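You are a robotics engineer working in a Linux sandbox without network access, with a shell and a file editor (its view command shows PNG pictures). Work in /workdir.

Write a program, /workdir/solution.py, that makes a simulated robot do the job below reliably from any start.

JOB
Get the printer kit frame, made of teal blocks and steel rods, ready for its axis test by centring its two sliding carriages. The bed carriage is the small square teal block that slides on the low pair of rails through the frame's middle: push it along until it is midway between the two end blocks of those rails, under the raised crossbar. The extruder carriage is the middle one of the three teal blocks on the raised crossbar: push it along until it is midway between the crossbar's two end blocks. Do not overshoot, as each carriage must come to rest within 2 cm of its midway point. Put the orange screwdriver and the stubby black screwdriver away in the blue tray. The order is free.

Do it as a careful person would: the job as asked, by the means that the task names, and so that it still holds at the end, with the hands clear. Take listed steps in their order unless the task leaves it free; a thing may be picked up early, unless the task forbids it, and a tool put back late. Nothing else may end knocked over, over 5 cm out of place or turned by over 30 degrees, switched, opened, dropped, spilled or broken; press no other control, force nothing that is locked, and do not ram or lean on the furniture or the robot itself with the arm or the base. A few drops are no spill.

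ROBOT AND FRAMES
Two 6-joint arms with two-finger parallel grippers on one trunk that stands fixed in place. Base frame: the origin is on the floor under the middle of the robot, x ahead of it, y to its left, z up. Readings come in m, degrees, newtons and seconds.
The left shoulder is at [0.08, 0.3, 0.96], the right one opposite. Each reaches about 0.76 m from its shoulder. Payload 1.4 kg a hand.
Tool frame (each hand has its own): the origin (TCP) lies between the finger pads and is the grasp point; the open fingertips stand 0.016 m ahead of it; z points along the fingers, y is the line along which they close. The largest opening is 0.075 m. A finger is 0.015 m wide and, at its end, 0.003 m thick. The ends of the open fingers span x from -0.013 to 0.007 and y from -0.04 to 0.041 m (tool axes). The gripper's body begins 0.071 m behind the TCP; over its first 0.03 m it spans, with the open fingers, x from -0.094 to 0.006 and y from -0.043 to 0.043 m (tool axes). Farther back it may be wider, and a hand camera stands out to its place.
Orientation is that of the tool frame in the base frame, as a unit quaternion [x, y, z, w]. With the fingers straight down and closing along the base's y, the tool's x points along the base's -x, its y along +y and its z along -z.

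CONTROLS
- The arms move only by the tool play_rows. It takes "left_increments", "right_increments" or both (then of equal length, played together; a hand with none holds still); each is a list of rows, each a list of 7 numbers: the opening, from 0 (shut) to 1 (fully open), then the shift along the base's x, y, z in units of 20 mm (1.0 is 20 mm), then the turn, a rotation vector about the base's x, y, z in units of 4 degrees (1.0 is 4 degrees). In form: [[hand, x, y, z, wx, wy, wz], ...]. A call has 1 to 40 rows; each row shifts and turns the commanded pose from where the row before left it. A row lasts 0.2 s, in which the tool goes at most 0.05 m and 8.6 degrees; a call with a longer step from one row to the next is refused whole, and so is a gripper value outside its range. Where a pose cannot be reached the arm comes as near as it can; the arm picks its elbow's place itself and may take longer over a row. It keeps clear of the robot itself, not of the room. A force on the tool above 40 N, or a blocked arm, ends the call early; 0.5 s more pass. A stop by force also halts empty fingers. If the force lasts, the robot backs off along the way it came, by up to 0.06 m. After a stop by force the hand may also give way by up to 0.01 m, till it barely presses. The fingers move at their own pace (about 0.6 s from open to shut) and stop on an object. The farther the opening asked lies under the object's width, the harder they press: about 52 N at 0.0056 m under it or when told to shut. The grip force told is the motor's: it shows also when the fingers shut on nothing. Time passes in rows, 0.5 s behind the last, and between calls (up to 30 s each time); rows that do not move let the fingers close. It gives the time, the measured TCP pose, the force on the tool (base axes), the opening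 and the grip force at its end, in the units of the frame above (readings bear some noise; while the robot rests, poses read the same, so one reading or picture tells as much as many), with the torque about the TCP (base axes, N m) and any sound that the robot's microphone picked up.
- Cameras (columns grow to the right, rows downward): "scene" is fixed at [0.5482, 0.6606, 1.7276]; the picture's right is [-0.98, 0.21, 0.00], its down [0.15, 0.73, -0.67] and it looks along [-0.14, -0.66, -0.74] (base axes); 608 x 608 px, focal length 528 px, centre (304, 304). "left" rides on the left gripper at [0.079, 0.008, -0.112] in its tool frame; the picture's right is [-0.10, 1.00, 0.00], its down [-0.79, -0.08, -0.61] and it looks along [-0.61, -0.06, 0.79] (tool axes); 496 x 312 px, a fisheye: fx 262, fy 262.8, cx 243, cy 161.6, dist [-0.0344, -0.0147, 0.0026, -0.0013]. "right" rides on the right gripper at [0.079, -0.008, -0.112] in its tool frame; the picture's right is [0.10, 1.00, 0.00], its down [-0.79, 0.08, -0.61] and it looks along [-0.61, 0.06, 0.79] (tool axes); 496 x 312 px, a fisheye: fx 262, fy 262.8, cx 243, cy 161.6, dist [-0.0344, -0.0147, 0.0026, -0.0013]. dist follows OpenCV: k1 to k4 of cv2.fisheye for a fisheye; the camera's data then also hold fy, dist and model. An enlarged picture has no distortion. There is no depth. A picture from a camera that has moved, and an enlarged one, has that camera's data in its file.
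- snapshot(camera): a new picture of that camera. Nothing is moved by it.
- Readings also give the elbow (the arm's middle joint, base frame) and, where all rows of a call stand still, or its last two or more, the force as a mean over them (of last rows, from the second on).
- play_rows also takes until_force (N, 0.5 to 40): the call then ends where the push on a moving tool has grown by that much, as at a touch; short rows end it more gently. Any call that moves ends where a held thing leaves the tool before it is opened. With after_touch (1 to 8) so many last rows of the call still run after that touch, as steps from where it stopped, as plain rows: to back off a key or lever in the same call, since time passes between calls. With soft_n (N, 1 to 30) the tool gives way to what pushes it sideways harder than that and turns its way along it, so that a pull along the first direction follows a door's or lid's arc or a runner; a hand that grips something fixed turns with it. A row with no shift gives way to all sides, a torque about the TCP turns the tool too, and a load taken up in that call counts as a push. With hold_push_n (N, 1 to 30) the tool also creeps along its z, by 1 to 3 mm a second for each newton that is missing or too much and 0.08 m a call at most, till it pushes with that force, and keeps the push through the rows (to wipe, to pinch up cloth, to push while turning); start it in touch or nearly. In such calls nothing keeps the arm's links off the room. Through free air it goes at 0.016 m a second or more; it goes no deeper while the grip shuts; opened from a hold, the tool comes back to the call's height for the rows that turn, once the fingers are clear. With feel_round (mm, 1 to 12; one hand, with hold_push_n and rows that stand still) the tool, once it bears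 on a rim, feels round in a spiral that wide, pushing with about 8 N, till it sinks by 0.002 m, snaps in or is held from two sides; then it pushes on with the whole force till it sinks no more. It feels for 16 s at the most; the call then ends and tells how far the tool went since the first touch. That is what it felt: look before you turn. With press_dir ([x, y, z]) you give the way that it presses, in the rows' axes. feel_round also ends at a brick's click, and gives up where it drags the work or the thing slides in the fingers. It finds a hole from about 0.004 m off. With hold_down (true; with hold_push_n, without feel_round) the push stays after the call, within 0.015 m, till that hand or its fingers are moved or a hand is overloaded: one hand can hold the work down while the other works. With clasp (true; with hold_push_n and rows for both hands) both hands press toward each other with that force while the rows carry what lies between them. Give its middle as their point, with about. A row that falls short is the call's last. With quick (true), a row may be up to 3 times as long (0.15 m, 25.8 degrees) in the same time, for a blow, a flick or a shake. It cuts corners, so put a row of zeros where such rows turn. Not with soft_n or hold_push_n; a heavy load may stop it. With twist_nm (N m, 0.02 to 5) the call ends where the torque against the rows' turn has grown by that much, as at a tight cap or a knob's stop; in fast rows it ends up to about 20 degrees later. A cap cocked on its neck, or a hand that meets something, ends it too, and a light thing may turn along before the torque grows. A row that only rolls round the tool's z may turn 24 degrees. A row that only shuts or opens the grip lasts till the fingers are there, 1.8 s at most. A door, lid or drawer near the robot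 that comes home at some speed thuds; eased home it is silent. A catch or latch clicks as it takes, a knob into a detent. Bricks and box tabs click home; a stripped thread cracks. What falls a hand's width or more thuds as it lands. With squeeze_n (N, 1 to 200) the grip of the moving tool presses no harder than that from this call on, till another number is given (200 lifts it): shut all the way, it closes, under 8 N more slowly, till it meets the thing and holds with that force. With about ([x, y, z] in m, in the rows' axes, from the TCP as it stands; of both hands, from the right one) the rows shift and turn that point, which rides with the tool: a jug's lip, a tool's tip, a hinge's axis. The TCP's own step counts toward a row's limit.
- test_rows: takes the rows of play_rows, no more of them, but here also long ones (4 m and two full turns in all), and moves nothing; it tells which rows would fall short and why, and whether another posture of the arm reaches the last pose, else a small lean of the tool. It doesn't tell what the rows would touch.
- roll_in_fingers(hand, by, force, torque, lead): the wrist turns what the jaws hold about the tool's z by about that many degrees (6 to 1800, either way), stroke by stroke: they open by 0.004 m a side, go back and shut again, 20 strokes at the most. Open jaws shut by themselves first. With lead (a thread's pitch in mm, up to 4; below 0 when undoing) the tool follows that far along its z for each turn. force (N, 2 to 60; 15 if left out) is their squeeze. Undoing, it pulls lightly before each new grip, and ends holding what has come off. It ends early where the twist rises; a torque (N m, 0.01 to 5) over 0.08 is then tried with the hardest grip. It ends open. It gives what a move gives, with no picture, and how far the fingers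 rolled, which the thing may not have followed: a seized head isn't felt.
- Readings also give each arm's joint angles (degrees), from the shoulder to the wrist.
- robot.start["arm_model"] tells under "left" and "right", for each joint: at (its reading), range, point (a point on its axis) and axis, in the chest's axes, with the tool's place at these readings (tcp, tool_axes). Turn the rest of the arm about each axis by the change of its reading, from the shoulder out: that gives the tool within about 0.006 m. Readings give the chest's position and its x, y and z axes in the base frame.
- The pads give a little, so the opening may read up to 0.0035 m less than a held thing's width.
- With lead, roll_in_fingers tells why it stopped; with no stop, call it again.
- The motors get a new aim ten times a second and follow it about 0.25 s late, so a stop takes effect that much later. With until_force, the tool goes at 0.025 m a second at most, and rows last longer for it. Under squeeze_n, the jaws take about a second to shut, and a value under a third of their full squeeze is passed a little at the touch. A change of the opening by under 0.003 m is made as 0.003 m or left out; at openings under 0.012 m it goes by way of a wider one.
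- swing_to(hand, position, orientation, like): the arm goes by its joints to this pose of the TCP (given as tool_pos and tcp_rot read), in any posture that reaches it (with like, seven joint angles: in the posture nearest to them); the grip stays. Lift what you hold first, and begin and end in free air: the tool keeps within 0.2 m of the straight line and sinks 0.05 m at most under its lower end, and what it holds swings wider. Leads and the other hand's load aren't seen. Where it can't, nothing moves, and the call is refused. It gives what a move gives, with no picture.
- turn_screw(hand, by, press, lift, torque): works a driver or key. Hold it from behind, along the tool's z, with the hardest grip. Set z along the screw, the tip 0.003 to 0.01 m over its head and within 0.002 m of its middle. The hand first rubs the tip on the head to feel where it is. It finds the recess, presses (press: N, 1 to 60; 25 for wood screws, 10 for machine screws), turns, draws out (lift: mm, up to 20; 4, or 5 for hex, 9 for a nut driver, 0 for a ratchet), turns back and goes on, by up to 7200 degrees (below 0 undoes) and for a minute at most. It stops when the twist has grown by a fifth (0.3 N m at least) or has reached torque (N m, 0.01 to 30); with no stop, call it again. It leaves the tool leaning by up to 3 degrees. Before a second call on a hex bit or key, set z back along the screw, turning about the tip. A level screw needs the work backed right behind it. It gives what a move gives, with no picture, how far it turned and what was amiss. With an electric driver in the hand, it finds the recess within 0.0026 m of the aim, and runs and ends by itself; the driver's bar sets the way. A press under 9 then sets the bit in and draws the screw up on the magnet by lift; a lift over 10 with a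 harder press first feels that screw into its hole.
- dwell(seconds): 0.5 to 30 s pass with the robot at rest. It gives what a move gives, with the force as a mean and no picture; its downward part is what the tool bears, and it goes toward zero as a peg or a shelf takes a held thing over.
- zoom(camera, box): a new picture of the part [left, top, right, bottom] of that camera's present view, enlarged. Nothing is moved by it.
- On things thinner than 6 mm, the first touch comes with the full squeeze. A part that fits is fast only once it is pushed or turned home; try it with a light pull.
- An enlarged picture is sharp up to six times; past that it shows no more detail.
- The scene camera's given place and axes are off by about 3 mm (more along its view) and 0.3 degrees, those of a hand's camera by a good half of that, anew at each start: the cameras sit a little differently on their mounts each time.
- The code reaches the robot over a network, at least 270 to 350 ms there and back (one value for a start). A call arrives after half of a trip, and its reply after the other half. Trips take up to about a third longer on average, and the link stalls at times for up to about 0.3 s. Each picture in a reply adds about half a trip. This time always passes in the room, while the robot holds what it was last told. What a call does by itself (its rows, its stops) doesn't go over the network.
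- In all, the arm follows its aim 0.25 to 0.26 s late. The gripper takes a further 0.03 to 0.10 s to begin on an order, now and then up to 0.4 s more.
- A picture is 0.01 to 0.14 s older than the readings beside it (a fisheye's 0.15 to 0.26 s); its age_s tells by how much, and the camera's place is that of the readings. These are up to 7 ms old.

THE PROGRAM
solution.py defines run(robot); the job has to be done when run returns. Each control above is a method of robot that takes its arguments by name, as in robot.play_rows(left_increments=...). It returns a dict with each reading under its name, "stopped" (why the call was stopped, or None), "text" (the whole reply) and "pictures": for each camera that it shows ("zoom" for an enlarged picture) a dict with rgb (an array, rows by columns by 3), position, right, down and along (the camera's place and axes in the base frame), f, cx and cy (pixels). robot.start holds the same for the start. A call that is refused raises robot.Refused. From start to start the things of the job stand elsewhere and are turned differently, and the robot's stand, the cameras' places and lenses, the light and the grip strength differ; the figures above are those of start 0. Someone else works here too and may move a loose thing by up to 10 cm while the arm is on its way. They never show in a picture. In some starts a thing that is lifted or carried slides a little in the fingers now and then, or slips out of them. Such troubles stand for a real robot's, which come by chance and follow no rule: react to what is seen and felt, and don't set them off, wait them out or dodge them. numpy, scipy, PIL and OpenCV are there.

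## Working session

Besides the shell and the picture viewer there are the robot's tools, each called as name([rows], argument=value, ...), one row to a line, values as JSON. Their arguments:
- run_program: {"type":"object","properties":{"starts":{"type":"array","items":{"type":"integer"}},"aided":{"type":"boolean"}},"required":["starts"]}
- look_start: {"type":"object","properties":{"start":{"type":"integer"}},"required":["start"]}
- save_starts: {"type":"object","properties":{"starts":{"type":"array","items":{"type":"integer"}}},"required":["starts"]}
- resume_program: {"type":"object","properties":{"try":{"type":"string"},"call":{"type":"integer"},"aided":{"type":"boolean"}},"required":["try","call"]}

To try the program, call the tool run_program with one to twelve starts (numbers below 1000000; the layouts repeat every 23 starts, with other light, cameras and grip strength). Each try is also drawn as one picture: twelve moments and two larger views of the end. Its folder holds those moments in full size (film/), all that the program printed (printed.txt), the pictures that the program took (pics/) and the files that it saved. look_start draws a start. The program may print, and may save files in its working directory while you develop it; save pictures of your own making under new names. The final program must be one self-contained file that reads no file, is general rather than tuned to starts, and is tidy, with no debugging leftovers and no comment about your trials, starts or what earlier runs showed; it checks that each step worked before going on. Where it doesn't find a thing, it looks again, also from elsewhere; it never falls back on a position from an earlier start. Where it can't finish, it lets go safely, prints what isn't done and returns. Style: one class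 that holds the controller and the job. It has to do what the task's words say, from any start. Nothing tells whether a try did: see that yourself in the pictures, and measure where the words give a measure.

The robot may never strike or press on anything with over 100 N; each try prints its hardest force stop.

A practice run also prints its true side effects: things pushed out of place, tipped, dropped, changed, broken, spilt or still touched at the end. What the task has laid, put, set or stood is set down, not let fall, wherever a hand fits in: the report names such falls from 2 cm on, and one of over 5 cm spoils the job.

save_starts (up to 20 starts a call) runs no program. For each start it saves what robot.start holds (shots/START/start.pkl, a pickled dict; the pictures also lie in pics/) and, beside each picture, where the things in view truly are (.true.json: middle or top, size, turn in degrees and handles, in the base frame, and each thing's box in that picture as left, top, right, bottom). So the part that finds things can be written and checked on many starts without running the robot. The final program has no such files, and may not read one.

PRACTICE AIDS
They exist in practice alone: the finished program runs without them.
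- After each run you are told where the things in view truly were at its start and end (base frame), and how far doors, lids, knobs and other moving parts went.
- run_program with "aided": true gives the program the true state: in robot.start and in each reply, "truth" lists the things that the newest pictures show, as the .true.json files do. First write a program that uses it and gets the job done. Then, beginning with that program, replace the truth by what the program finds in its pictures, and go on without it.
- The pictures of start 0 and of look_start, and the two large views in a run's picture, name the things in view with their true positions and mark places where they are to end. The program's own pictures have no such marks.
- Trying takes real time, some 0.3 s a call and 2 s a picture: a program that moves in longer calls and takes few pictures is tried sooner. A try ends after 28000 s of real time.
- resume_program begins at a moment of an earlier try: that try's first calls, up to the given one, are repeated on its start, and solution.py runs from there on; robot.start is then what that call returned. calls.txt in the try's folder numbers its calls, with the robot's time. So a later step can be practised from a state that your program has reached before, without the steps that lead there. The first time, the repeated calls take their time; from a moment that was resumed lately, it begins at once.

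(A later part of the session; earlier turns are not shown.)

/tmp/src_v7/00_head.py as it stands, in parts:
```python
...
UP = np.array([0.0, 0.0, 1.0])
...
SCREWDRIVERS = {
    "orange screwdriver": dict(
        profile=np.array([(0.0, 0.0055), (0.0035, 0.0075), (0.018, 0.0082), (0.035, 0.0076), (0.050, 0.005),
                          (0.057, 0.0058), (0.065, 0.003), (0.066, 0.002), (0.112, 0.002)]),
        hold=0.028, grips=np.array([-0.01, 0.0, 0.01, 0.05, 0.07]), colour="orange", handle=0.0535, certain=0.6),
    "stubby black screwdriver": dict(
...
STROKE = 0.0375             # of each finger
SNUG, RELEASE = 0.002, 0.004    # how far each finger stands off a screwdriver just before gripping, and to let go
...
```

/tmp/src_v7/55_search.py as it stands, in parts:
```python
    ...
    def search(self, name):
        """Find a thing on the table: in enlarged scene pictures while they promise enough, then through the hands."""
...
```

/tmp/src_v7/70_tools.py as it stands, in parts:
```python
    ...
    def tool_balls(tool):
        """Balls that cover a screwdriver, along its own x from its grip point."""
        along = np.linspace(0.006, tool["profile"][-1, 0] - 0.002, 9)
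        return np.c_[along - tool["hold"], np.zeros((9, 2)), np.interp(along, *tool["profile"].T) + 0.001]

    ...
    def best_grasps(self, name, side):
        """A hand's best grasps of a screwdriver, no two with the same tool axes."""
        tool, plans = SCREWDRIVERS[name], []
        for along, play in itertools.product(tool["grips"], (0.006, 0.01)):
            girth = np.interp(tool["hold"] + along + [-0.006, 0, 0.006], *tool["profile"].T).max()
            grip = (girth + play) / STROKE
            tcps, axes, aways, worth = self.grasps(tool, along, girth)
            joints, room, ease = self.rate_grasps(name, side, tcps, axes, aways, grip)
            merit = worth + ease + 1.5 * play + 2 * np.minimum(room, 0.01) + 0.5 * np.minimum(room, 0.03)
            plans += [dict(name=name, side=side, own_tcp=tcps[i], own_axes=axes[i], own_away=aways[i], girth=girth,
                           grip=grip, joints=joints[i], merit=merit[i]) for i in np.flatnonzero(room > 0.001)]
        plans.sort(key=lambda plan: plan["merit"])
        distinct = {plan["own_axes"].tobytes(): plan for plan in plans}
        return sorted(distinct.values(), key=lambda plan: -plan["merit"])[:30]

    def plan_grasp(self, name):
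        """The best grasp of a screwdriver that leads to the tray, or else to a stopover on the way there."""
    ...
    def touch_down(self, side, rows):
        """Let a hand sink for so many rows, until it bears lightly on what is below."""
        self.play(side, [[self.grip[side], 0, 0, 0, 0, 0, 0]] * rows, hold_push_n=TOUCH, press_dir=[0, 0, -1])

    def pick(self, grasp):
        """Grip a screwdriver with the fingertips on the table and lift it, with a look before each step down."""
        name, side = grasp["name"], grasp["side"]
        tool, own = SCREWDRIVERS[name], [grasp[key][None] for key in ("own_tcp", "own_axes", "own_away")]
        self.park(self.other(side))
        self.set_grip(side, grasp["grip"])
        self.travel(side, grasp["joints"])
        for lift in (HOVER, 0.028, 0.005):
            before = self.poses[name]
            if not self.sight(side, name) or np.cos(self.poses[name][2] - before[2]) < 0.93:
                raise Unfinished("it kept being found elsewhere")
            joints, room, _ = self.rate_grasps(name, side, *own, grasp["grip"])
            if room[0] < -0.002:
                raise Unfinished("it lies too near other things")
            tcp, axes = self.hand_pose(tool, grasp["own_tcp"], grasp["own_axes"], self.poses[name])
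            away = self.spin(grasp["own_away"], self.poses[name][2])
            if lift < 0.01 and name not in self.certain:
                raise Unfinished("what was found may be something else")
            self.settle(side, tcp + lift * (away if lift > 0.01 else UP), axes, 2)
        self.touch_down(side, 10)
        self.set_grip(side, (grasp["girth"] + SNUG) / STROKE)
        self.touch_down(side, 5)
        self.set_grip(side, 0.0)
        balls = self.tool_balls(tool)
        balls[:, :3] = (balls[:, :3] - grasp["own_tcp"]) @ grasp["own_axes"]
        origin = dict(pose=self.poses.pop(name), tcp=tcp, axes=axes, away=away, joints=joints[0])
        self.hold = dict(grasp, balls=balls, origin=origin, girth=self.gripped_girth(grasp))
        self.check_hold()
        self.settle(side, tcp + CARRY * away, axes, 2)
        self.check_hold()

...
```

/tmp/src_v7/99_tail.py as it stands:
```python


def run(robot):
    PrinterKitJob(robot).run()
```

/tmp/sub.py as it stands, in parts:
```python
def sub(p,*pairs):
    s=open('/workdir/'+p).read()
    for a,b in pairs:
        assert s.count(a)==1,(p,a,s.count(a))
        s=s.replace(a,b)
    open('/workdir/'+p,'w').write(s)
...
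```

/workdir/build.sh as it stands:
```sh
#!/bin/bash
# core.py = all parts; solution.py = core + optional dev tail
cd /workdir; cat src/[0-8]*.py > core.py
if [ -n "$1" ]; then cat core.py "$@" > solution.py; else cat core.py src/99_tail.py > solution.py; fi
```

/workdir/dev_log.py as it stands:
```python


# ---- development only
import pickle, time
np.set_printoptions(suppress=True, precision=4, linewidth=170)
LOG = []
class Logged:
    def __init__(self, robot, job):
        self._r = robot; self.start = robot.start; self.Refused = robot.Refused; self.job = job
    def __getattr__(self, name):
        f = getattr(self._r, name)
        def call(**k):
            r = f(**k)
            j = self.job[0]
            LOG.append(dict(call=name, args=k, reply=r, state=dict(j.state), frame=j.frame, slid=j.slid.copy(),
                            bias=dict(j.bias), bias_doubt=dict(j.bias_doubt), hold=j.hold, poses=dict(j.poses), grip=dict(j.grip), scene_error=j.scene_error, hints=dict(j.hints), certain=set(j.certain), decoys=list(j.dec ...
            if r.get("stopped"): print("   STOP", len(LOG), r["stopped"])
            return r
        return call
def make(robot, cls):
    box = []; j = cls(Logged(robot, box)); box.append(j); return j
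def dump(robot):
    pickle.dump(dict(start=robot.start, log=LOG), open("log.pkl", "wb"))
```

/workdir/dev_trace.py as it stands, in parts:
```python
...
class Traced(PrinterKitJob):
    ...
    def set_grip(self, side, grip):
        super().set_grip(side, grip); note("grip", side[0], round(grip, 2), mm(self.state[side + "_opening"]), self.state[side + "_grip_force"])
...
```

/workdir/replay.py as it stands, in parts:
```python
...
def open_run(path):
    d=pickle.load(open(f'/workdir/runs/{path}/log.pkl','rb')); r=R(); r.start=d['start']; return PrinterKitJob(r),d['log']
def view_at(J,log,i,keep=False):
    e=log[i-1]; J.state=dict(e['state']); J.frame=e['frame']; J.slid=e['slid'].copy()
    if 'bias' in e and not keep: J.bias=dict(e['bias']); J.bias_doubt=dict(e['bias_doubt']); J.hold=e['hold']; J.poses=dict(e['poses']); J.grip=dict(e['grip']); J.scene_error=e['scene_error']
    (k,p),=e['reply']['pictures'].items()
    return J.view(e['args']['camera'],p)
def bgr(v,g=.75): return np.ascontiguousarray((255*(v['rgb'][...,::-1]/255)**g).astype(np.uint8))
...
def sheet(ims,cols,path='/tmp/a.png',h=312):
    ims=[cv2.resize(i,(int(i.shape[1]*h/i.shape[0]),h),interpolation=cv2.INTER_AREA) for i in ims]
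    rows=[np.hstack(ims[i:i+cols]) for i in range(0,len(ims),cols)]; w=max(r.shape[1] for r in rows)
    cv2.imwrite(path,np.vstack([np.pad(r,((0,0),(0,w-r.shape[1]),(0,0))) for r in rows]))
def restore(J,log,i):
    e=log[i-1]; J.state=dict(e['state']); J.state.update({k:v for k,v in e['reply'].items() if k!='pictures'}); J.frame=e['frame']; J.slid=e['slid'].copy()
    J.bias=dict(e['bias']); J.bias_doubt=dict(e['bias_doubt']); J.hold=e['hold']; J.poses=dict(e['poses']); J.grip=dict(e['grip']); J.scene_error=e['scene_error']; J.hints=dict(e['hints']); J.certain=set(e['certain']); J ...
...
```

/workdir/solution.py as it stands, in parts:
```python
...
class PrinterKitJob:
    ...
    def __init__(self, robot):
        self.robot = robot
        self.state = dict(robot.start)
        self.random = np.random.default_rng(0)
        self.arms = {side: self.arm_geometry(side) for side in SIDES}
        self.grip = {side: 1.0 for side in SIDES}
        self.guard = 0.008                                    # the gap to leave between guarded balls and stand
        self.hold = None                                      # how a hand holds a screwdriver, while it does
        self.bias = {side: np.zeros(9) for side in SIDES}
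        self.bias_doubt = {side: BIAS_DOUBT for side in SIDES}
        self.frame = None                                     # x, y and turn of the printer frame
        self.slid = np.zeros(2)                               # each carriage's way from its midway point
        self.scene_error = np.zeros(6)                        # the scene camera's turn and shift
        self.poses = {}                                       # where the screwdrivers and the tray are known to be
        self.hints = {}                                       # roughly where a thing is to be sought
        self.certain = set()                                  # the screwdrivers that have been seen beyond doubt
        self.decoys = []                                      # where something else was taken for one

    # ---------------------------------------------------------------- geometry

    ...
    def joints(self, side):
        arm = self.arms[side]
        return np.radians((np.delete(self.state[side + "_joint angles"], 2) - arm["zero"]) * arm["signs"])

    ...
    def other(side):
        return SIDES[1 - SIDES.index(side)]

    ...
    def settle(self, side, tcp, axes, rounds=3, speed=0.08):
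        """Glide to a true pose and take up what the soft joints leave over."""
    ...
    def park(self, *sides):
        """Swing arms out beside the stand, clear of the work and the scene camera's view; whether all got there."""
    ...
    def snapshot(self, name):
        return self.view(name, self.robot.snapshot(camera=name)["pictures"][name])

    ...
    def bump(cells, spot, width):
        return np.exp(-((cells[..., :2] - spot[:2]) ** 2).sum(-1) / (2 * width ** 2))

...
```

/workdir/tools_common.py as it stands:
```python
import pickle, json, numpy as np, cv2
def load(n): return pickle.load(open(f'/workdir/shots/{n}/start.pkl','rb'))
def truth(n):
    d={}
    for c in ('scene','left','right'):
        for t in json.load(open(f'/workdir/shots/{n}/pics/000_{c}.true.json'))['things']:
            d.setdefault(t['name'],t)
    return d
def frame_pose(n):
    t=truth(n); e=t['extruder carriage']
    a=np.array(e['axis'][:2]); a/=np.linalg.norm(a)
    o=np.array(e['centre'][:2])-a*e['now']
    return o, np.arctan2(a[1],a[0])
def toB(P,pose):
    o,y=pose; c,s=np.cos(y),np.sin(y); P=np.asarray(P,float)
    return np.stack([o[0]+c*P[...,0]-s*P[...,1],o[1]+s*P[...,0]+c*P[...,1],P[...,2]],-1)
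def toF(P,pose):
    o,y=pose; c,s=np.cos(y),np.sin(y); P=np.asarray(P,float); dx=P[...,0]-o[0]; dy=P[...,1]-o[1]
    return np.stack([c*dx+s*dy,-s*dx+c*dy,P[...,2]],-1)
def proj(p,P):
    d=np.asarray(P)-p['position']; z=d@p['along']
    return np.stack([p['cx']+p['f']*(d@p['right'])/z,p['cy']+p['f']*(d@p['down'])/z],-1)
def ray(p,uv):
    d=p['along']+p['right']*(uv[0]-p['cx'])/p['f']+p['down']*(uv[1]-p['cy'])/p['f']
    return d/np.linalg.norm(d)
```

```bash
cd /workdir && awk '$1>=97 && $1<=123' runs/022_start189/trace.txt | grep -E "UNFIN|GRASP|SEARCH|tool|touch|grip" | cut -c1-150; awk '$1>=260' runs/022_start189/trace.txt | grep -E "GRASP|grip . 0.0|LAY|PUT_AWAY" | cut -c1-130; python3 - <<'E'
from replay import *
J,log=open_run('022_start189')
ims=[]
for i in (117,133,139,154,156,159):
    while log[i-1]['call']=='play_rows': i+=1
    ims.append(bgr(view_at(J,log,i),.6))
sheet(ims,3,h=400)
E
```

```text
 97 tool s dark [590, -220] 0.14 [531, -138, 313] 0.63
 98 tool s dark [330, -160] 0.14 [421, -122, 281] 0.39
100 tool r dark [490, -140] 0.14 [530, -137, 315] 0.89
100 GRASP stubby black screwdriver right [-0.16  0.1  -0.98] -1.0 [-2, -1, 6] 13 0.6 [0. 0. 1.] stopover None cpu 1.4
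101 grip r 0.6 45 0.2
103 tool r dark [530, -137] 0.02 [531, -137, 314] 0.84
105 tool r dark [531, -137] 0.02 [531, -136, 313] 0.83
108 tool r dark [531, -136] 0.02 [510, -144, 300] 0.11
108 tool r dark [531, -136] 0.14 [468, -112, 316] 0.62
108 UNFINISHED it kept being found elsewhere
108 GRASP stubby black screwdriver right [-0.31  0.1  -0.95] -1.0 [7, -1, 8] 12 0.59 [0. 0. 1.] stopover None cpu 1.8
109 grip r 0.59 45 0.1
111 tool r dark [468, -112] 0.02 [469, -116, 314] 0.87
114 tool r dark [469, -116] 0.02 [470, -116, 311] 0.81
117 tool r dark [470, -116] 0.02 [469, -115, 314] 0.89
120   touch r [3, 1, -15] z 748 F [-5, -2, 5] 3.0 
121 grip r 0.38 32 21.1
122   touch r [0, 0, 0] z 748 F [-1, -3, 6] 1.8 
123 grip r 0.0 25 51.0
260 GRASP stubby black screwdriver right [-0.16  0.31 -0.94] 1.0 [4, -3, 8] 13 0.6 [0. 0. 1.] stopover None cpu 2.0
274 grip r 0.0 41 50.9
280 GRASP stubby black screwdriver right [-0.16  0.31 -0.94] 1.0 [4, -3, 8] 13 0.6 [0. 0. 1.] stopover None cpu 2.1
293 grip r 0.0 37 41.2
300 GRASP stubby black screwdriver right [-0.16  0.31 -0.94] 1.0 [4, -3, 8] 13 0.6 [0. 0. 1.] stopover None cpu 2.0
313 grip r 0.0 38 50.4
320 GRASP stubby black screwdriver right [-0.16  0.31 -0.94] 1.0 [4, -3, 8] 13 0.6 [0. 0. 1.] stopover None cpu 2.1
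334 grip r 0.0 38 44.7
340 GRASP stubby black screwdriver right [-0.16  0.31 -0.94] 1.0 [4, -3, 8] 13 0.6 [0. 0. 1.] stopover None cpu 2.1
354 grip r 0.0 36 51.2
360 GRASP stubby black screwdriver right [-0.16  0.31 -0.94] 1.0 [4, -3, 8] 13 0.6 [0. 0. 1.] stopover None cpu 2.0
373 grip r 0.0 37 51.3
379 GRASP stubby black screwdriver right [-0.16  0.31 -0.94] 1.0 [4, -3, 8] 13 0.6 [0. 0. 1.] stopover None cpu 2.1
392 grip r 0.0 38 43.4
399 GRASP stubby black screwdriver right [-0.16  0.31 -0.94] 1.0 [4, -3, 8] 13 0.6 [0. 0. 1.] stopover None cpu 2.0
412 grip r 0.0 37 41.6
420 PUT_AWAY orange screwdriver t 1162
424 PUT_AWAY stubby black screwdriver t 1162
428 GRASP stubby black screwdriver right [-0.16  0.21 -0.97] 1.0 [4, -2, 7] 13 0.6 [ 0.16 -0.21  0.97] stopover None cpu 2.0
442 grip r 0.0 36 51.2
449 GRASP stubby black screwdriver right [-0.16  0.21 -0.97] 1.0 [4, -2, 7] 13 0.6 [ 0.16 -0.21  0.97] stopover None cpu 1.9
464 grip r 0.0 41 51.4
471 GRASP stubby black screwdriver right [-0.16  0.21 -0.97] 1.0 [4, -2, 7] 13 0.6 [ 0.16 -0.21  0.97] stopover None cpu 2.0
484 grip r 0.0 36 51.2
490 GRASP stubby black screwdriver right [-0.16  0.21 -0.97] 1.0 [4, -2, 7] 13 0.6 [ 0.16 -0.21  0.97] stopover None cpu 1.9
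505 grip r 0.0 42 51.5
511 GRASP stubby black screwdriver right [-0.16  0.21 -0.97] 1.0 [4, -2, 7] 13 0.6 [ 0.16 -0.21  0.97] stopover None cpu 2.0
524 grip r 0.0 37 42.2
530 GRASP stubby black screwdriver left [ 0.45  0.19 -0.87] -0.9 [-7, -1, 7] 13 0.6 [0. 0. 1.] stopover None cpu 2.0
544 grip l 0.0 27 51.2
551 LAY [285, 173, 267] [284, 180, 764] [ 0.16 -0.46 -0.87] tray [250, 166, 160]
```

View /tmp/a.png

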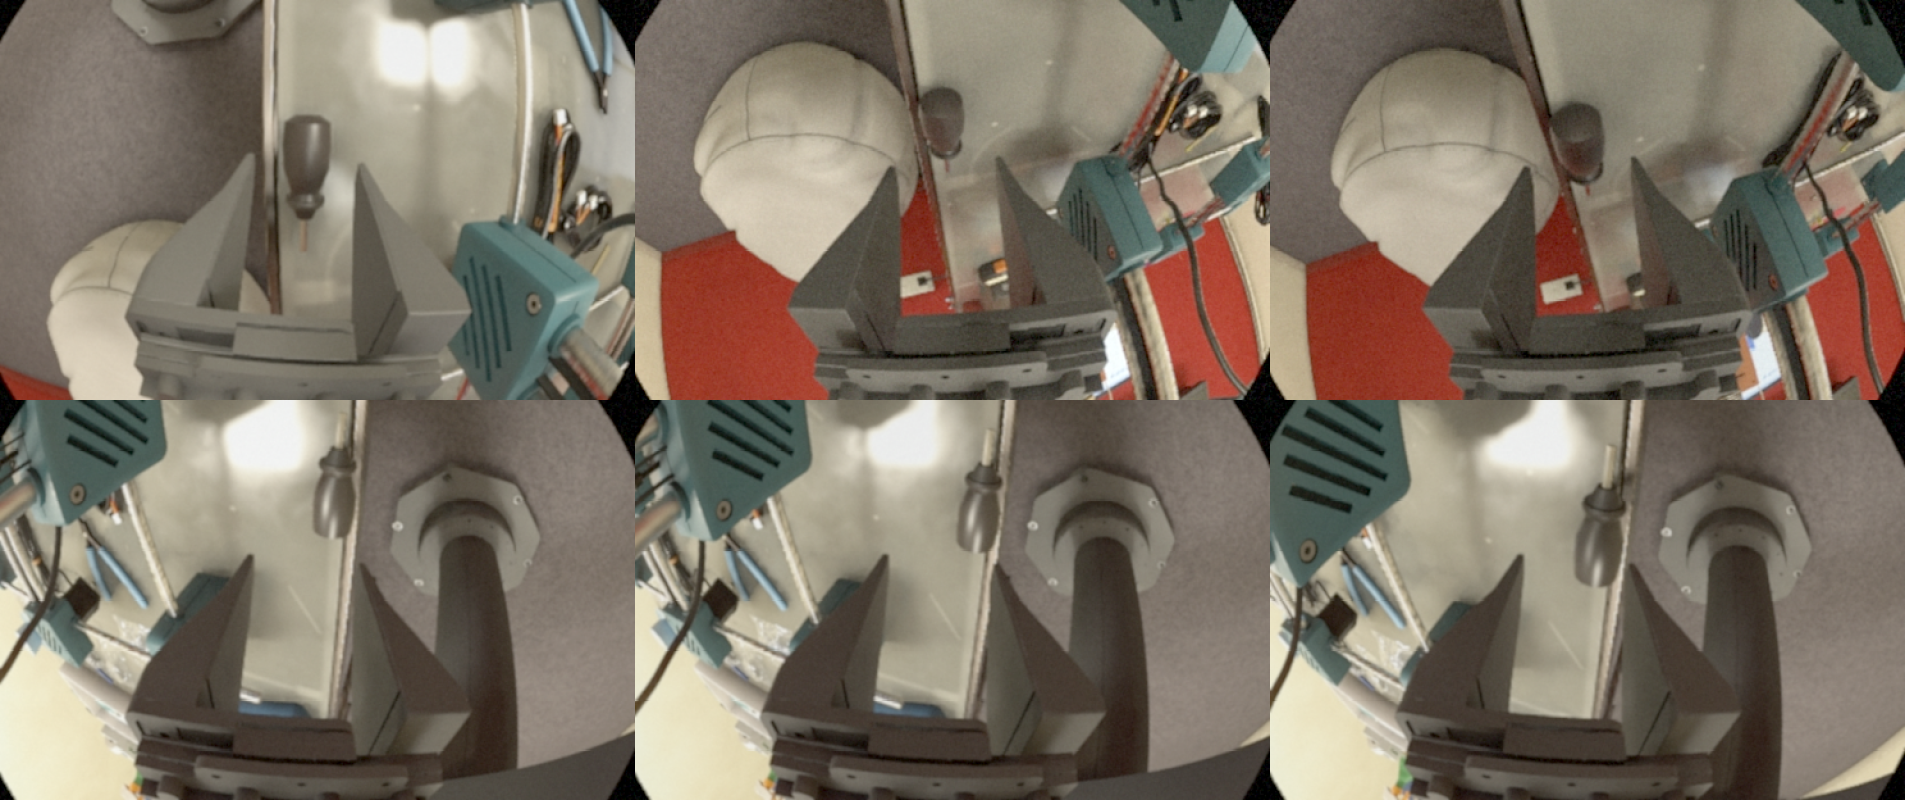

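```bash
cd /workdir && cat > /tmp/t.py <<'E'
import re,glob,os,ast,numpy as np
rows=[]
for run in sorted(glob.glob('/workdir/runs/0*')):
    b=os.path.basename(run)
    if int(b[:3])<14 or not os.path.exists(run+'/trace.txt'): continue
    L=open(run+'/trace.txt').read().split('\n'); g=None; st=0
    for k,l in enumerate(L):
        if ' GRASP ' in l:
            m=re.search(r'(orange|black).* (left|right) \[(.*?)\] \S+ (\[.*?\]) (\d+) ',l); g=(m[1],m[2][0],[float(x) for x in m[3].split()],ast.literal_eval(m[4]),int(m[5])); st=0
        elif g and ' touch ' in l and st==0:
            z=int(re.search(r' z (\d+)',l)[1]); d=ast.literal_eval(re.search(r'(\[.*?\]) z',l)[1])
            plan=740+(8.2 if g[0]=='orange' else 12.8)+g[3][2]
            snug=L[k+1].split(); z2=int(re.search(r' z (\d+)',L[k+2])[1]) if ' z ' in L[k+2] else 0; shut=L[k+3].split()
            rows.append((b,g[0],g[1],g[2][1],g[4],z-plan,d[2],int(snug[4])-float(snug[3])*75,float(snug[5]),z2-plan,int(shut[4]))); st=1
n=[r for r in rows if r[0]!='022_start189']
print(len(n))
for i,nm in ((5,'z-plan'),(6,'sink'),(7,'snug excess'),(8,'snug force'),(9,'z2-plan')): print(nm,np.percentile([r[i] for r in n],[0,1,5,25,50,75,95,99,100]).round(1))
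print('odd normal'); [print(r) for r in n if r[5]<-6.5 or r[7]>2]
print('189'); [print([round(x,1) if isinstance(x,float) else x for x in r[1:]]) for r in rows if r[0]=='022_start189']
E
python3 /tmp/t.py | cut -c1-150
```

```text
127
z-plan [-5.8 -5.1 -4.2 -2.2 -0.8  0.8  2.8  3.2  4.2]
sink [-12. -11.  -9.  -7.  -5.  -4.  -1.  -1.   0.]
snug excess [-0.5 -0.5 -0.5 -0.2 -0.2 -0.2  0.8  4.5  4.5]
snug force [ 0.   0.   0.   0.   0.1  0.4  1.7 28.7 29.7]
z2-plan [-7.2 -7.2 -6.2 -4.2 -2.2 -1.   0.8  1.6  1.8]
odd normal
('019_start116', 'black', 'r', 0.29, 9, -1.7999999999999545, -6, 4.5, 26.0, -2.7999999999999545, 26)
('020_start163', 'black', 'r', 0.31, 9, -1.7999999999999545, -7, 4.5, 29.6, -2.7999999999999545, 26)
('021_start146', 'black', 'r', 0.29, 9, -1.7999999999999545, -6, 4.5, 29.7, -1.7999999999999545, 27)
189
['orange', 'l', 0.0, 8, -0.2, -4, -0.2, 2.4, -0.2, 15]
['black', 'r', 0.1, 12, -12.8, -15, 3.5, 21.1, -12.8, 25]
['black', 'l', 0.2, 13, -9.8, -14, 4.8, 23.9, -9.8, 32]
['black', 'r', 0.3, 13, -17.8, -23, 6.8, 36.6, -17.8, 36]
['black', 'r', 0.3, 13, -18.8, -23, 8.8, 41.8, -17.8, 38]
['black', 'r', 0.3, 13, -18.8, -25, 5.8, 30.3, -17.8, 35]
['black', 'r', 0.3, 13, -18.8, -22, 8.8, 40.6, -17.8, 37]
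['black', 'r', 0.3, 13, -18.8, -24, 7.8, 40.8, -17.8, 37]
['black', 'r', 0.3, 13, -18.8, -24, 11.8, 50.4, -18.8, 41]
['black', 'r', 0.3, 13, -19.8, -25, 7.8, 42.2, -18.8, 37]
['black', 'r', 0.3, 13, -18.8, -24, 9.8, 50.8, -18.8, 38]
['black', 'r', 0.3, 13, -19.8, -25, 8.8, 45.1, -18.8, 38]
['black', 'r', 0.3, 13, -18.8, -24, 6.8, 33.6, -17.8, 36]
['black', 'r', 0.3, 13, -18.8, -24, 7.8, 39.4, -17.8, 37]
['black', 'r', 0.3, 13, -19.8, -24, 8.8, 44.6, -18.8, 38]
['black', 'r', 0.3, 13, -18.8, -25, 7.8, 41.9, -18.8, 37]
['black', 'r', 0.2, 13, -15.8, -21, 6.8, 33.6, -15.8, 36]
['black', 'r', 0.2, 13, -15.8, -20, 11.8, 50.8, -15.8, 41]
['black', 'r', 0.2, 13, -15.8, -20, 7.8, 37.9, -15.8, 36]
['black', 'r', 0.2, 13, -15.8, -20, 13.8, 50.9, -15.8, 42]
['black', 'r', 0.2, 13, -15.8, -21, 7.8, 43.0, -15.8, 37]
['black', 'l', 0.2, 13, -9.8, -15, 3.8, 19.4, -9.8, 27]
```

```bash
cd /workdir && python3 - <<'E'
import sys; sys.path.insert(0,'/tmp')
from sub import *
sub('src/00_head.py',
('''        self.decoys = []                                      # where something else was taken for one
''','''        self.decoys = []                                      # where something else was taken for one
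        self.tried = []                                       # the grasps that have been tried
'''))
sub('src/70_tools.py',
('''        """A hand's best grasps of a screwdriver, no two with the same tool axes."""
        tool, plans = SCREWDRIVERS[name], []
''','''        """A hand's best grasps of a screwdriver, no two with the same tool axes; those like a failed one count less."""
        tool, pose, plans = SCREWDRIVERS[name], self.poses[name], []
'''),
('''            plans += [dict(name=name, side=side, own_tcp=tcps[i], own_axes=axes[i], own_away=aways[i], girth=girth,
                           grip=grip, joints=joints[i], merit=merit[i]) for i in np.flatnonzero(room > 0.001)]
''','''            for tried in self.tried:
                alike = (tried["side"] == side) * np.exp(((axes * tried["own_axes"]).sum((1, 2)) - 3) / 0.12)
                merit -= 0.015 * alike * self.bump(pose, tried["place"], 0.02)
            plans += [dict(name=name, side=side, place=pose, own_tcp=tcps[i], own_axes=axes[i], own_away=aways[i],
                           girth=girth, grip=grip, joints=joints[i], merit=merit[i])
                      for i in np.flatnonzero(room > 0.001)]
'''),
('''    def pick(self, grasp):
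        """Grip a screwdriver with the fingertips on the table and lift it, with a look before each step down."""
''','''    def close_on(self, grasp, tcp, axes):
        """Feel for the table and shut the fingers on it, or just above it where one sinks past its edge."""
        side = grasp["side"]
        self.touch_down(side, 10)
        if self.pose(side)[0][2] < tcp[2] - 0.0075:
            self.settle(side, tcp + 0.003 * UP, axes, 5, 0.03)
        else:
            self.set_grip(side, (grasp["girth"] + SNUG) / STROKE)
            self.touch_down(side, 5)
        self.set_grip(side, 0.0)

    def pick(self, grasp):
        """Grip a screwdriver and lift it, with a look before each step down."""
'''),
('''        self.park(self.other(side))
        self.set_grip(side, grasp["grip"])
''','''        self.tried.append(grasp)
        self.park(self.other(side))
        self.set_grip(side, grasp["grip"])
'''),
('''        self.touch_down(side, 10)
        self.set_grip(side, (grasp["girth"] + SNUG) / STROKE)
        self.touch_down(side, 5)
        self.set_grip(side, 0.0)
        balls = self.tool_balls(tool)
''','''        self.close_on(grasp, tcp, axes)
        balls = self.tool_balls(tool)
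'''))
E
./build.sh dev_log.py dev_trace.py; python3 -c "import ast;ast.parse(open('solution.py').read())"; awk 'length>120{print FILENAME": "FNR": "length}' src/*.py; grep -n "^1[45][0-9] " runs/022_start189/calls.txt | head -12
```

```text
140:140 306.3 s play_rows
141:141 309.2 s play_rows
142:142 315.4 s play_rows
143:143 317.3 s play_rows
144:144 323.4 s play_rows
145:145 324.9 s play_rows
146:146 326.8 s play_rows
147:147 328.3 s play_rows
148:148 338.0 s play_rows
149:149 339.3 s play_rows
150:150 339.7 s snapshot
151:151 340.4 s zoomTraceback (most recent call last):
  File "<stdin>", line 3, in <module>
  File "/tmp/sub.py", line 4, in sub
    assert s.count(a)==1,(p,a,s.count(a))
           ^^^^^^^^^^^^^
AssertionError: ('src/00_head.py', '        self.decoys = []                                      # where something else was taken for one\n', 0)
```

run_program(starts=[189])

```text
start 189: the program ran to its end; ended at 299 s after 141 calls; force stops 0; side effects: none; picture: runs/023_start189/film.png
truly, at the start (base frame, m): black stubby screwdriver middle [0.544, -0.148, 0.753], turned -45.0 degrees; finished parts tray middle [0.256, 0.163, 0.754], turned -20.0 degrees; orange screwdriver middle [0.438, -0.042, 0.748], turned -45.0 degrees; bed carriage middle [0.667, 0.118, 0.824], slid to -0.075 (shut -0.125, open 0.12); extruder carriage middle [0.775, 0.147, 1.031], slid to 0.1 (shut -0.085, open 0.115); teal hex driver middle [0.356, 0.366, 0.747], turned -122.0 degrees; spare nut bag middle [0.335, 0.332, 0.749], turned -45.0 degrees; steel nut bag middle [0.466, 0.25, 0.752], turned -45.0 degrees; inner tension screw middle [0.527, 0.232, 0.821], turned to 0.0 degrees (shut 0.0, open 1080.0); outer tension screw middle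 [0.539, 0.245, 0.821], turned to 0.0 degrees (shut 0.0, open 1080.0); inner tension plunger middle [0.532, 0.227, 0.821], slid to 0.0 (shut 0.0, open 0.002); orange pulley bag middle [0.377, 0.403, 0.751], turned -44.0 degrees; short black screw middle [0.377, 0.181, 0.744], turned 123.0 degrees; long screw bag middle [0.48, 0.407, 0.75], turned -45.0 degrees; filament offcut middle [0.569, 0.35, 0.741], turned -45.0 degrees; long black screw middle [0.553, 0.434, 0.743], turned -46.0 degrees
truly, at the end (base frame, m): black stubby screwdriver middle [0.282, 0.173, 0.757], turned 110.0 degrees; finished parts tray middle [0.256, 0.163, 0.754], turned -20.0 degrees; orange screwdriver middle [0.245, 0.174, 0.752], turned -69.0 degrees; bed carriage middle [0.723, 0.067, 0.824], slid to -0.0002 (shut -0.125, open 0.12); extruder carriage middle [0.714, 0.086, 1.03], slid to 0.0143 (shut -0.085, open 0.115); plate cleaner spray trigger middle [0.205, 0.785, 0.92], turned to -0.0 degrees (shut 0.0, open 20.0); plate cleaner spray middle [0.223, 0.81, 0.852], turned 55.0 degrees; sponge middle [-0.035, 0.834, 0.756]; long screw tray middle [0.117, 0.838, 0.75], turned -41.0 degrees; guide book cover middle [0.346, 0.625, 0.767], turned to -0.0 degrees (shut 0.0, open 175.0); print spatula middle [0.34, 0.534, 0.776], turned -155.0 degrees; white tool tray middle [0.359, 0.649, 0.767], turned -52.0 degrees; felt glue dauber middle [0.074, 0.909, 0.774], turned -45.0 degrees; short screw tray middle [0.165, 0.898, 0.75], turned -48.0 degrees; orange pulley bag middle [0.377, 0.403, 0.751], turned -44.0 degrees; spare nut bag middle [0.335, 0.332, 0.749], turned -45.0 degrees
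truly, parts that move: bed carriage slides from -125 (shut) to 120 (open) mm: -75 at the start, -75 to -0.2 on the way, -0.2 at the end; extruder carriage slides from -85 (shut) to 115 (open) mm: 100 at the start, 14.3 to 100 on the way, 14.3 at the end; inner tension screw turns from 0 (shut) to 1080 (open) degrees: 0 at the start, 0 to 0 on the way, 0 at the end; outer tension screw turns from 0 (shut) to 1080 (open) degrees: 0 at the start, 0 to 0 on the way, 0 at the end; inner tension plunger slides from 0 (shut) to 2 (open) mm: 0 at the start, 0 to 0 on the way, 0 at the end; guide book cover turns from 0 (shut) to 175 (open) degrees: -0 at the start, -0 to -0 on the way, -0 at the end; pliers handle turns from 0 (shut) to 24 (open) degrees: -0 at the start, -0 to -0 on the way, -0 at the end; cross gantry slides from -100 (shut) to 100 (open) mm: -0.6 at the start, -1.7 to -0.6 on the way, -1.7 at the end
Both carriages are centred and both screwdrivers lie in the blue tray.
```

```bash
cd /workdir && grep -n "decoys" src/*.py | head -3; python3 - <<'E'
import sys; sys.path.insert(0,'/tmp')
from sub import *
p='src/10_geometry.py' if 'self.decoys = []' in open('/workdir/src/10_geometry.py').read() else 'src/00_head.py'
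sub(p,
('''# where something else was taken for one
''','''# where something else was taken for one
        self.tried = []                                       # the grasps that have been tried
'''))
sub('src/70_tools.py',
('''        """A hand's best grasps of a screwdriver, no two with the same tool axes."""
        tool, plans = SCREWDRIVERS[name], []
''','''        """A hand's best grasps of a screwdriver, no two with the same tool axes; those like a failed one count less."""
        tool, pose, plans = SCREWDRIVERS[name], self.poses[name], []
'''),
('''            plans += [dict(name=name, side=side, own_tcp=tcps[i], own_axes=axes[i], own_away=aways[i], girth=girth,
                           grip=grip, joints=joints[i], merit=merit[i]) for i in np.flatnonzero(room > 0.001)]
''','''            for tried in self.tried:
                alike = (tried["side"] == side) * np.exp(((axes * tried["own_axes"]).sum((1, 2)) - 3) / 0.12)
                merit -= 0.015 * alike * self.bump(pose, tried["place"], 0.02)
            plans += [dict(name=name, side=side, place=pose, own_tcp=tcps[i], own_axes=axes[i], own_away=aways[i],
                           girth=girth, grip=grip, joints=joints[i], merit=merit[i])
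                      for i in np.flatnonzero(room > 0.001)]
'''),
('''        self.touch_down(side, 10)
        self.set_grip(side, (grasp["girth"] + SNUG) / STROKE)
        self.touch_down(side, 5)
        self.set_grip(side, 0.0)
        balls = self.tool_balls(tool)
''','''        self.close_on(grasp, tcp, axes)
        balls = self.tool_balls(tool)
'''),
('''    def pick(self, grasp):
        """Grip a screwdriver with the fingertips on the table and lift it, with a look before each step down."""
''','''    def close_on(self, grasp, tcp, axes):
        """Feel for the table and shut the fingers on it, or just above it where one sinks past its edge."""
        side = grasp["side"]
        self.touch_down(side, 10)
        if self.pose(side)[0][2] < tcp[2] - 0.0075:
            self.settle(side, tcp + 0.003 * UP, axes, 5, 0.03)
        else:
            self.set_grip(side, (grasp["girth"] + SNUG) / STROKE)
            self.touch_down(side, 5)
        self.set_grip(side, 0.0)

    def pick(self, grasp):
        """Grip a screwdriver and lift it, with a look before each step down."""
'''),
('''        self.park(self.other(side))
        self.set_grip(side, grasp["grip"])
''','''        self.tried.append(grasp)
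        self.park(self.other(side))
        self.set_grip(side, grasp["grip"])
'''))
E
./build.sh dev_log.py dev_trace.py; grep -c "close_on\|self.tried" solution.py; awk 'length>120{print FILENAME": "FNR": "length}' src/*.py; ls dev_*.py; grep -n "^1[01][0-9] " runs/022_start189/calls.txt | sed -n '8,14p'
```

```text
src/10_geometry.py:26:        self.decoys = []                                      # where something else was taken for one
src/55_search.py:21:        return -0.15 * sum(self.bump(pose, decoy, 0.04) for decoy in self.decoys)
src/55_search.py:62:        for decoy in self.decoys:
5
dev_aid.py
dev_body.py
dev_collect.py
dev_log.py
dev_probe.py
dev_trace.py
107:107 235.3 s play_rows
108:108 235.6 s snapshot
109:109 241.3 s play_rows
110:110 243.0 s play_rows
111:111 243.4 s snapshot
112:112 245.6 s play_rows
113:113 246.9 s play_rows
```

```bash
cd /workdir && python3 - <<'E'
import pickle
d=pickle.load(open('runs/022_start189/log.pkl','rb'))
import numpy as np
def plain(x):
    if isinstance(x,dict): return {k:plain(v) for k,v in x.items()}
    return np.asarray(x).tolist() if not isinstance(x,str) else x
open('dev_resume.py','w').write(f'''
_run = run
def run(robot):
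    start = dict(robot.start)
    start.setdefault("arm_model", {plain(d['start']['arm_model'])!r})
    start["pictures"] = robot.snapshot(camera="scene")["pictures"]
    robot.start = start
    _run(robot)
''')
E
./build.sh dev_log.py dev_trace.py dev_resume.py; python3 -c "import ast;ast.parse(open('solution.py').read())"
```

```text
(no output)
```

resume_program(try="022_start189", call=110)

```text
start 189: the program ran to its end; ended at 338 s after 52 calls; force stops 0; side effects: none; picture: runs/024_start189/film.png
truly, at the start (base frame, m): black stubby screwdriver middle [0.544, -0.148, 0.753], turned -45.0 degrees; finished parts tray middle [0.256, 0.163, 0.754], turned -20.0 degrees; orange screwdriver middle [0.438, -0.042, 0.748], turned -45.0 degrees; bed carriage middle [0.667, 0.118, 0.824], slid to -0.075 (shut -0.125, open 0.12); extruder carriage middle [0.775, 0.147, 1.031], slid to 0.1 (shut -0.085, open 0.115); teal hex driver middle [0.356, 0.366, 0.747], turned -122.0 degrees; spare nut bag middle [0.335, 0.332, 0.749], turned -45.0 degrees; steel nut bag middle [0.466, 0.25, 0.752], turned -45.0 degrees; inner tension screw middle [0.527, 0.232, 0.821], turned to 0.0 degrees (shut 0.0, open 1080.0); outer tension screw middle [0.539, 0.245, 0.821], turned to 0.0 degrees (shut 0.0, open 1080.0); inner tension plunger middle [0.532, 0.227, 0.821], slid to 0.0 (shut 0.0, open 0.002); orange pulley bag middle [0.377, 0.403, 0.751], turned -44.0 degrees; short black screw middle [0.377, 0.181, 0.744], turned 123.0 degrees; long screw bag middle [0.48, 0.407, 0.75], turned -45.0 degrees; filament offcut middle [0.569, 0.35, 0.741], turned -45.0 degrees; long black screw middle [0.553, 0.434, 0.743], turned -46.0 degrees
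truly, at the end (base frame, m): black stubby screwdriver middle [0.29, 0.153, 0.757], turned -95.0 degrees; finished parts tray middle [0.257, 0.161, 0.754], turned -20.0 degrees; orange screwdriver middle [0.257, 0.157, 0.752], turned -63.0 degrees; bed carriage middle [0.723, 0.067, 0.824], slid to -0.0003 (shut -0.125, open 0.12); extruder carriage middle [0.715, 0.087, 1.03], slid to 0.0149 (shut -0.085, open 0.115); plate cleaner spray trigger middle [0.205, 0.785, 0.92], turned to -0.0 degrees (shut 0.0, open 20.0); plate cleaner spray middle [0.223, 0.81, 0.852], turned 55.0 degrees; sponge middle [-0.035, 0.834, 0.756]; long screw tray middle [0.117, 0.838, 0.75], turned -41.0 degrees; guide book cover middle [0.346, 0.625, 0.767], turned to -0.0 degrees (shut 0.0, open 175.0); print spatula middle [0.34, 0.534, 0.776], turned -155.0 degrees; white tool tray middle [0.359, 0.649, 0.767], turned -52.0 degrees; felt glue dauber middle [0.074, 0.909, 0.774], turned -45.0 degrees; short screw tray middle [0.165, 0.898, 0.75], turned -48.0 degrees; orange pulley bag middle [0.377, 0.403, 0.751], turned -44.0 degrees; spare nut bag middle [0.335, 0.332, 0.749], turned -45.0 degrees
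truly, parts that move: bed carriage slides from -125 (shut) to 120 (open) mm: -75 at the start, -75 to -0.3 on the way, -0.3 at the end; extruder carriage slides from -85 (shut) to 115 (open) mm: 100 at the start, 14.9 to 100 on the way, 14.9 at the end; inner tension screw turns from 0 (shut) to 1080 (open) degrees: 0 at the start, 0 to 0 on the way, 0 at the end; outer tension screw turns from 0 (shut) to 1080 (open) degrees: 0 at the start, 0 to 0 on the way, 0 at the end; inner tension plunger slides from 0 (shut) to 2 (open) mm: 0 at the start, 0 to 0 on the way, 0 at the end; guide book cover turns from 0 (shut) to 175 (open) degrees: -0 at the start, -0 to -0 on the way, -0 at the end; pliers handle turns from 0 (shut) to 24 (open) degrees: -0 at the start, -0 to -0 on the way, -0 at the end; cross gantry slides from -100 (shut) to 100 (open) mm: -0.6 at the start, -1.7 to -0.6 on the way, -1.7 at the end
Both carriages are centred and both screwdrivers lie in the blue tray.
```

```bash
cd /workdir && grep -E -A12 "GRASP" runs/024_start189/trace.txt | head -3 | cut -c1-150; grep -E -B1 -A5 "touch" runs/024_start189/trace.txt | head -12 | cut -c1-150
```

```text
 13 GRASP stubby black screwdriver left [ 0.45  0.19 -0.87] -0.9 [-7, -1, 7] 13 0.6 [0. 0. 1.] stopover None cpu 2.0
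 14 grip l 0.6 45 0.0
 15 travel l [462, -106, 828] t 278
 22   glide l [2, -4, -29] off [0, 1, 1] z 766 F [0, 1, 2] 
 23   touch l [1, -1, -9] z 757 F [-8, 7, 5] 3.0 
 24 grip l 0.39 29 0.2
 25   touch l [0, 0, 0] z 756 F [-6, 4, 7] 1.8 
 26 grip l 0.0 26 51.0
 27   glide l [3, 5, 46] off [-6, 9, -37] z 765 F [1, -1, -2] 
 28   glide l [6, -9, 37] off [6, 1, 4] z 806 F [2, -1, -2] 
 28 CARRY [285, 181, 764]
 29   sweep l 38 zmax 866 open 26 t 305
--
 35   glide l [0, -1, -28] off [0, 0, -1] z 768 F [-2, -2, 1] 
 36   touch l [0, 0, -4] z 764 F [-1, 0, 6] 2.5 
```

resume_program(try="022_start189", call=169)

```text
start 189: the program ran to its end; ended at 499 s after 56 calls; force stops 0; side effects: none; picture: runs/025_start189/film.png
truly, at the start (base frame, m): black stubby screwdriver middle [0.544, -0.148, 0.753], turned -45.0 degrees; finished parts tray middle [0.256, 0.163, 0.754], turned -20.0 degrees; orange screwdriver middle [0.438, -0.042, 0.748], turned -45.0 degrees; bed carriage middle [0.667, 0.118, 0.824], slid to -0.075 (shut -0.125, open 0.12); extruder carriage middle [0.775, 0.147, 1.031], slid to 0.1 (shut -0.085, open 0.115); teal hex driver middle [0.356, 0.366, 0.747], turned -122.0 degrees; spare nut bag middle [0.335, 0.332, 0.749], turned -45.0 degrees; steel nut bag middle [0.466, 0.25, 0.752], turned -45.0 degrees; inner tension screw middle [0.527, 0.232, 0.821], turned to 0.0 degrees (shut 0.0, open 1080.0); outer tension screw middle [0.539, 0.245, 0.821], turned to 0.0 degrees (shut 0.0, open 1080.0); inner tension plunger middle [0.532, 0.227, 0.821], slid to 0.0 (shut 0.0, open 0.002); orange pulley bag middle [0.377, 0.403, 0.751], turned -44.0 degrees; short black screw middle [0.377, 0.181, 0.744], turned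 123.0 degrees; long screw bag middle [0.48, 0.407, 0.75], turned -45.0 degrees; filament offcut middle [0.569, 0.35, 0.741], turned -45.0 degrees; long black screw middle [0.553, 0.434, 0.743], turned -46.0 degrees
truly, at the end (base frame, m): black stubby screwdriver middle [0.294, 0.152, 0.757], turned -92.0 degrees; finished parts tray middle [0.256, 0.163, 0.754], turned -20.0 degrees; orange screwdriver middle [0.256, 0.159, 0.752], turned -63.0 degrees; bed carriage middle [0.723, 0.067, 0.824], slid to -0.0003 (shut -0.125, open 0.12); extruder carriage middle [0.715, 0.087, 1.03], slid to 0.0149 (shut -0.085, open 0.115); plate cleaner spray trigger middle [0.205, 0.785, 0.92], turned to -0.0 degrees (shut 0.0, open 20.0); plate cleaner spray middle [0.223, 0.81, 0.852], turned 55.0 degrees; sponge middle [-0.035, 0.834, 0.756]; long screw tray middle [0.117, 0.838, 0.75], turned -41.0 degrees; guide book cover middle [0.346, 0.625, 0.767], turned to -0.0 degrees (shut 0.0, open 175.0); print spatula middle [0.34, 0.534, 0.776], turned -155.0 degrees; white tool tray middle [0.359, 0.649, 0.767], turned -52.0 degrees; felt glue dauber middle [0.074, 0.909, 0.774], turned -45.0 degrees; short screw tray middle [0.165, 0.898, 0.75], turned -48.0 degrees; orange pulley bag middle [0.377, 0.403, 0.751], turned -44.0 degrees; spare nut bag middle [0.335, 0.332, 0.749], turned -45.0 degrees
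truly, parts that move: bed carriage slides from -125 (shut) to 120 (open) mm: -75 at the start, -75 to -0.3 on the way, -0.3 at the end; extruder carriage slides from -85 (shut) to 115 (open) mm: 100 at the start, 14.9 to 100 on the way, 14.9 at the end; inner tension screw turns from 0 (shut) to 1080 (open) degrees: 0 at the start, 0 to 0 on the way, 0 at the end; outer tension screw turns from 0 (shut) to 1080 (open) degrees: 0 at the start, 0 to 0 on the way, 0 at the end; inner tension plunger slides from 0 (shut) to 2 (open) mm: 0 at the start, 0 to 0 on the way, 0 at the end; pliers handle turns from 0 (shut) to 24 (open) degrees: -0 at the start, -0 to -0 on the way, -0 at the end; plate cleaner spray trigger turns from 0 (shut) to 20 (open) degrees: -0 at the start, -0 to -0 on the way, -0 at the end; guide book cover turns from 0 (shut) to 175 (open) degrees: -0 at the start, -0 to -0 on the way, -0 at the end
Both carriages are centred and both screwdrivers lie in the blue tray.
```

```bash
cd /workdir && grep -E "GRASP|UNFIN" runs/025_start189/trace.txt | cut -c1-150; grep -E -B1 -A8 "touch" runs/025_start189/trace.txt | head -11 | cut -c1-150; python3 - <<'E'
from replay import *
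J,log=open_run('022_start189')
restore(J,log,170); J.tried=[]; J.poses['stubby black screwdriver']=log[171]['poses']['stubby black screwdriver']
for k in range(6):
    p=J.plan_grasp('stubby black screwdriver'); J.tried.append(p); print(p['side'],p['own_axes'][:,2].round(2),p['own_axes'][0,0].round(1),p['own_tcp'].round(3),round(p['merit'],3))
E
```

```text
 12 GRASP stubby black screwdriver left [ 0.31  0.2  -0.93] -1.0 [-14, -2, 7] 13 0.6 [-0.31 -0.2   0.93] stopover None cpu 2.3
 23   glide l [8, -3, -20] off [-1, -1, 0] z 765 F [-10, 11, 1] 
 24   touch l [0, 0, -13] z 752 F [-1, 0, 5] 3.0 
 25   glide l [1, 1, 11] off [-1, -1, -10] z 753 F [-5, 5, 1] 
 26   glide l [1, 1, 10] off [-1, 1, -9] z 754 F [-3, 3, 0] 
 27   glide l [1, -1, 9] off [-1, 2, -5] z 758 F [6, -8, -3] 
 28   glide l [1, -2, 5] off [0, 1, 0] z 764 F [-2, 2, -1] 
 29 grip l 0.0 27 51.3
 30   glide l [-16, 4, 35] off [5, 1, -2] z 797 F [7, -7, -2] 
 31   glide l [-5, -1, 2] off [-2, 3, -2] z 798 F [4, -4, -2] 
 31 CARRY [285, 189, 764]
--
right [-0.16  0.31 -0.94] 1.0 [ 0.004 -0.003  0.008] 0.111
right [-0.31  0.1  -0.95] -1.0 [-0.001 -0.001  0.008] 0.12
left [ 0.45  0.19 -0.87] -0.9 [-0.007 -0.001  0.007] 0.107
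right [ 0.31 -0.1  -0.95] 1.0 [0.009 0.001 0.008] 0.112
right [ 0.31  0.2  -0.93] -1.0 [-0.006 -0.002  0.007] 0.115
left [ 0.45  0.28 -0.85] -0.9 [-0.008 -0.003  0.008] 0.094
```

```bash
cd /workdir && python3 - <<'E'
import sys; sys.path.insert(0,'/tmp')
from sub import *
sub('src/70_tools.py',('self.settle(side, tcp + 0.003 * UP, axes, 5, 0.03)','self.settle(side, tcp + 0.003 * UP, axes, rounds=8, speed=0.03)'))
E
./build.sh dev_log.py dev_trace.py; python3 -c "import ast;ast.parse(open('solution.py').read())"; rm -rf /tmp/src_v8; cp -r src /tmp/src_v8; python3 -c "print([(s,s%23) for s in (213,218,221,223,224,226,227,228,230,235,240,232)])"
```

```text
[(213, 6), (218, 11), (221, 14), (223, 16), (224, 17), (226, 19), (227, 20), (228, 21), (230, 0), (235, 5), (240, 10), (232, 2)]
```

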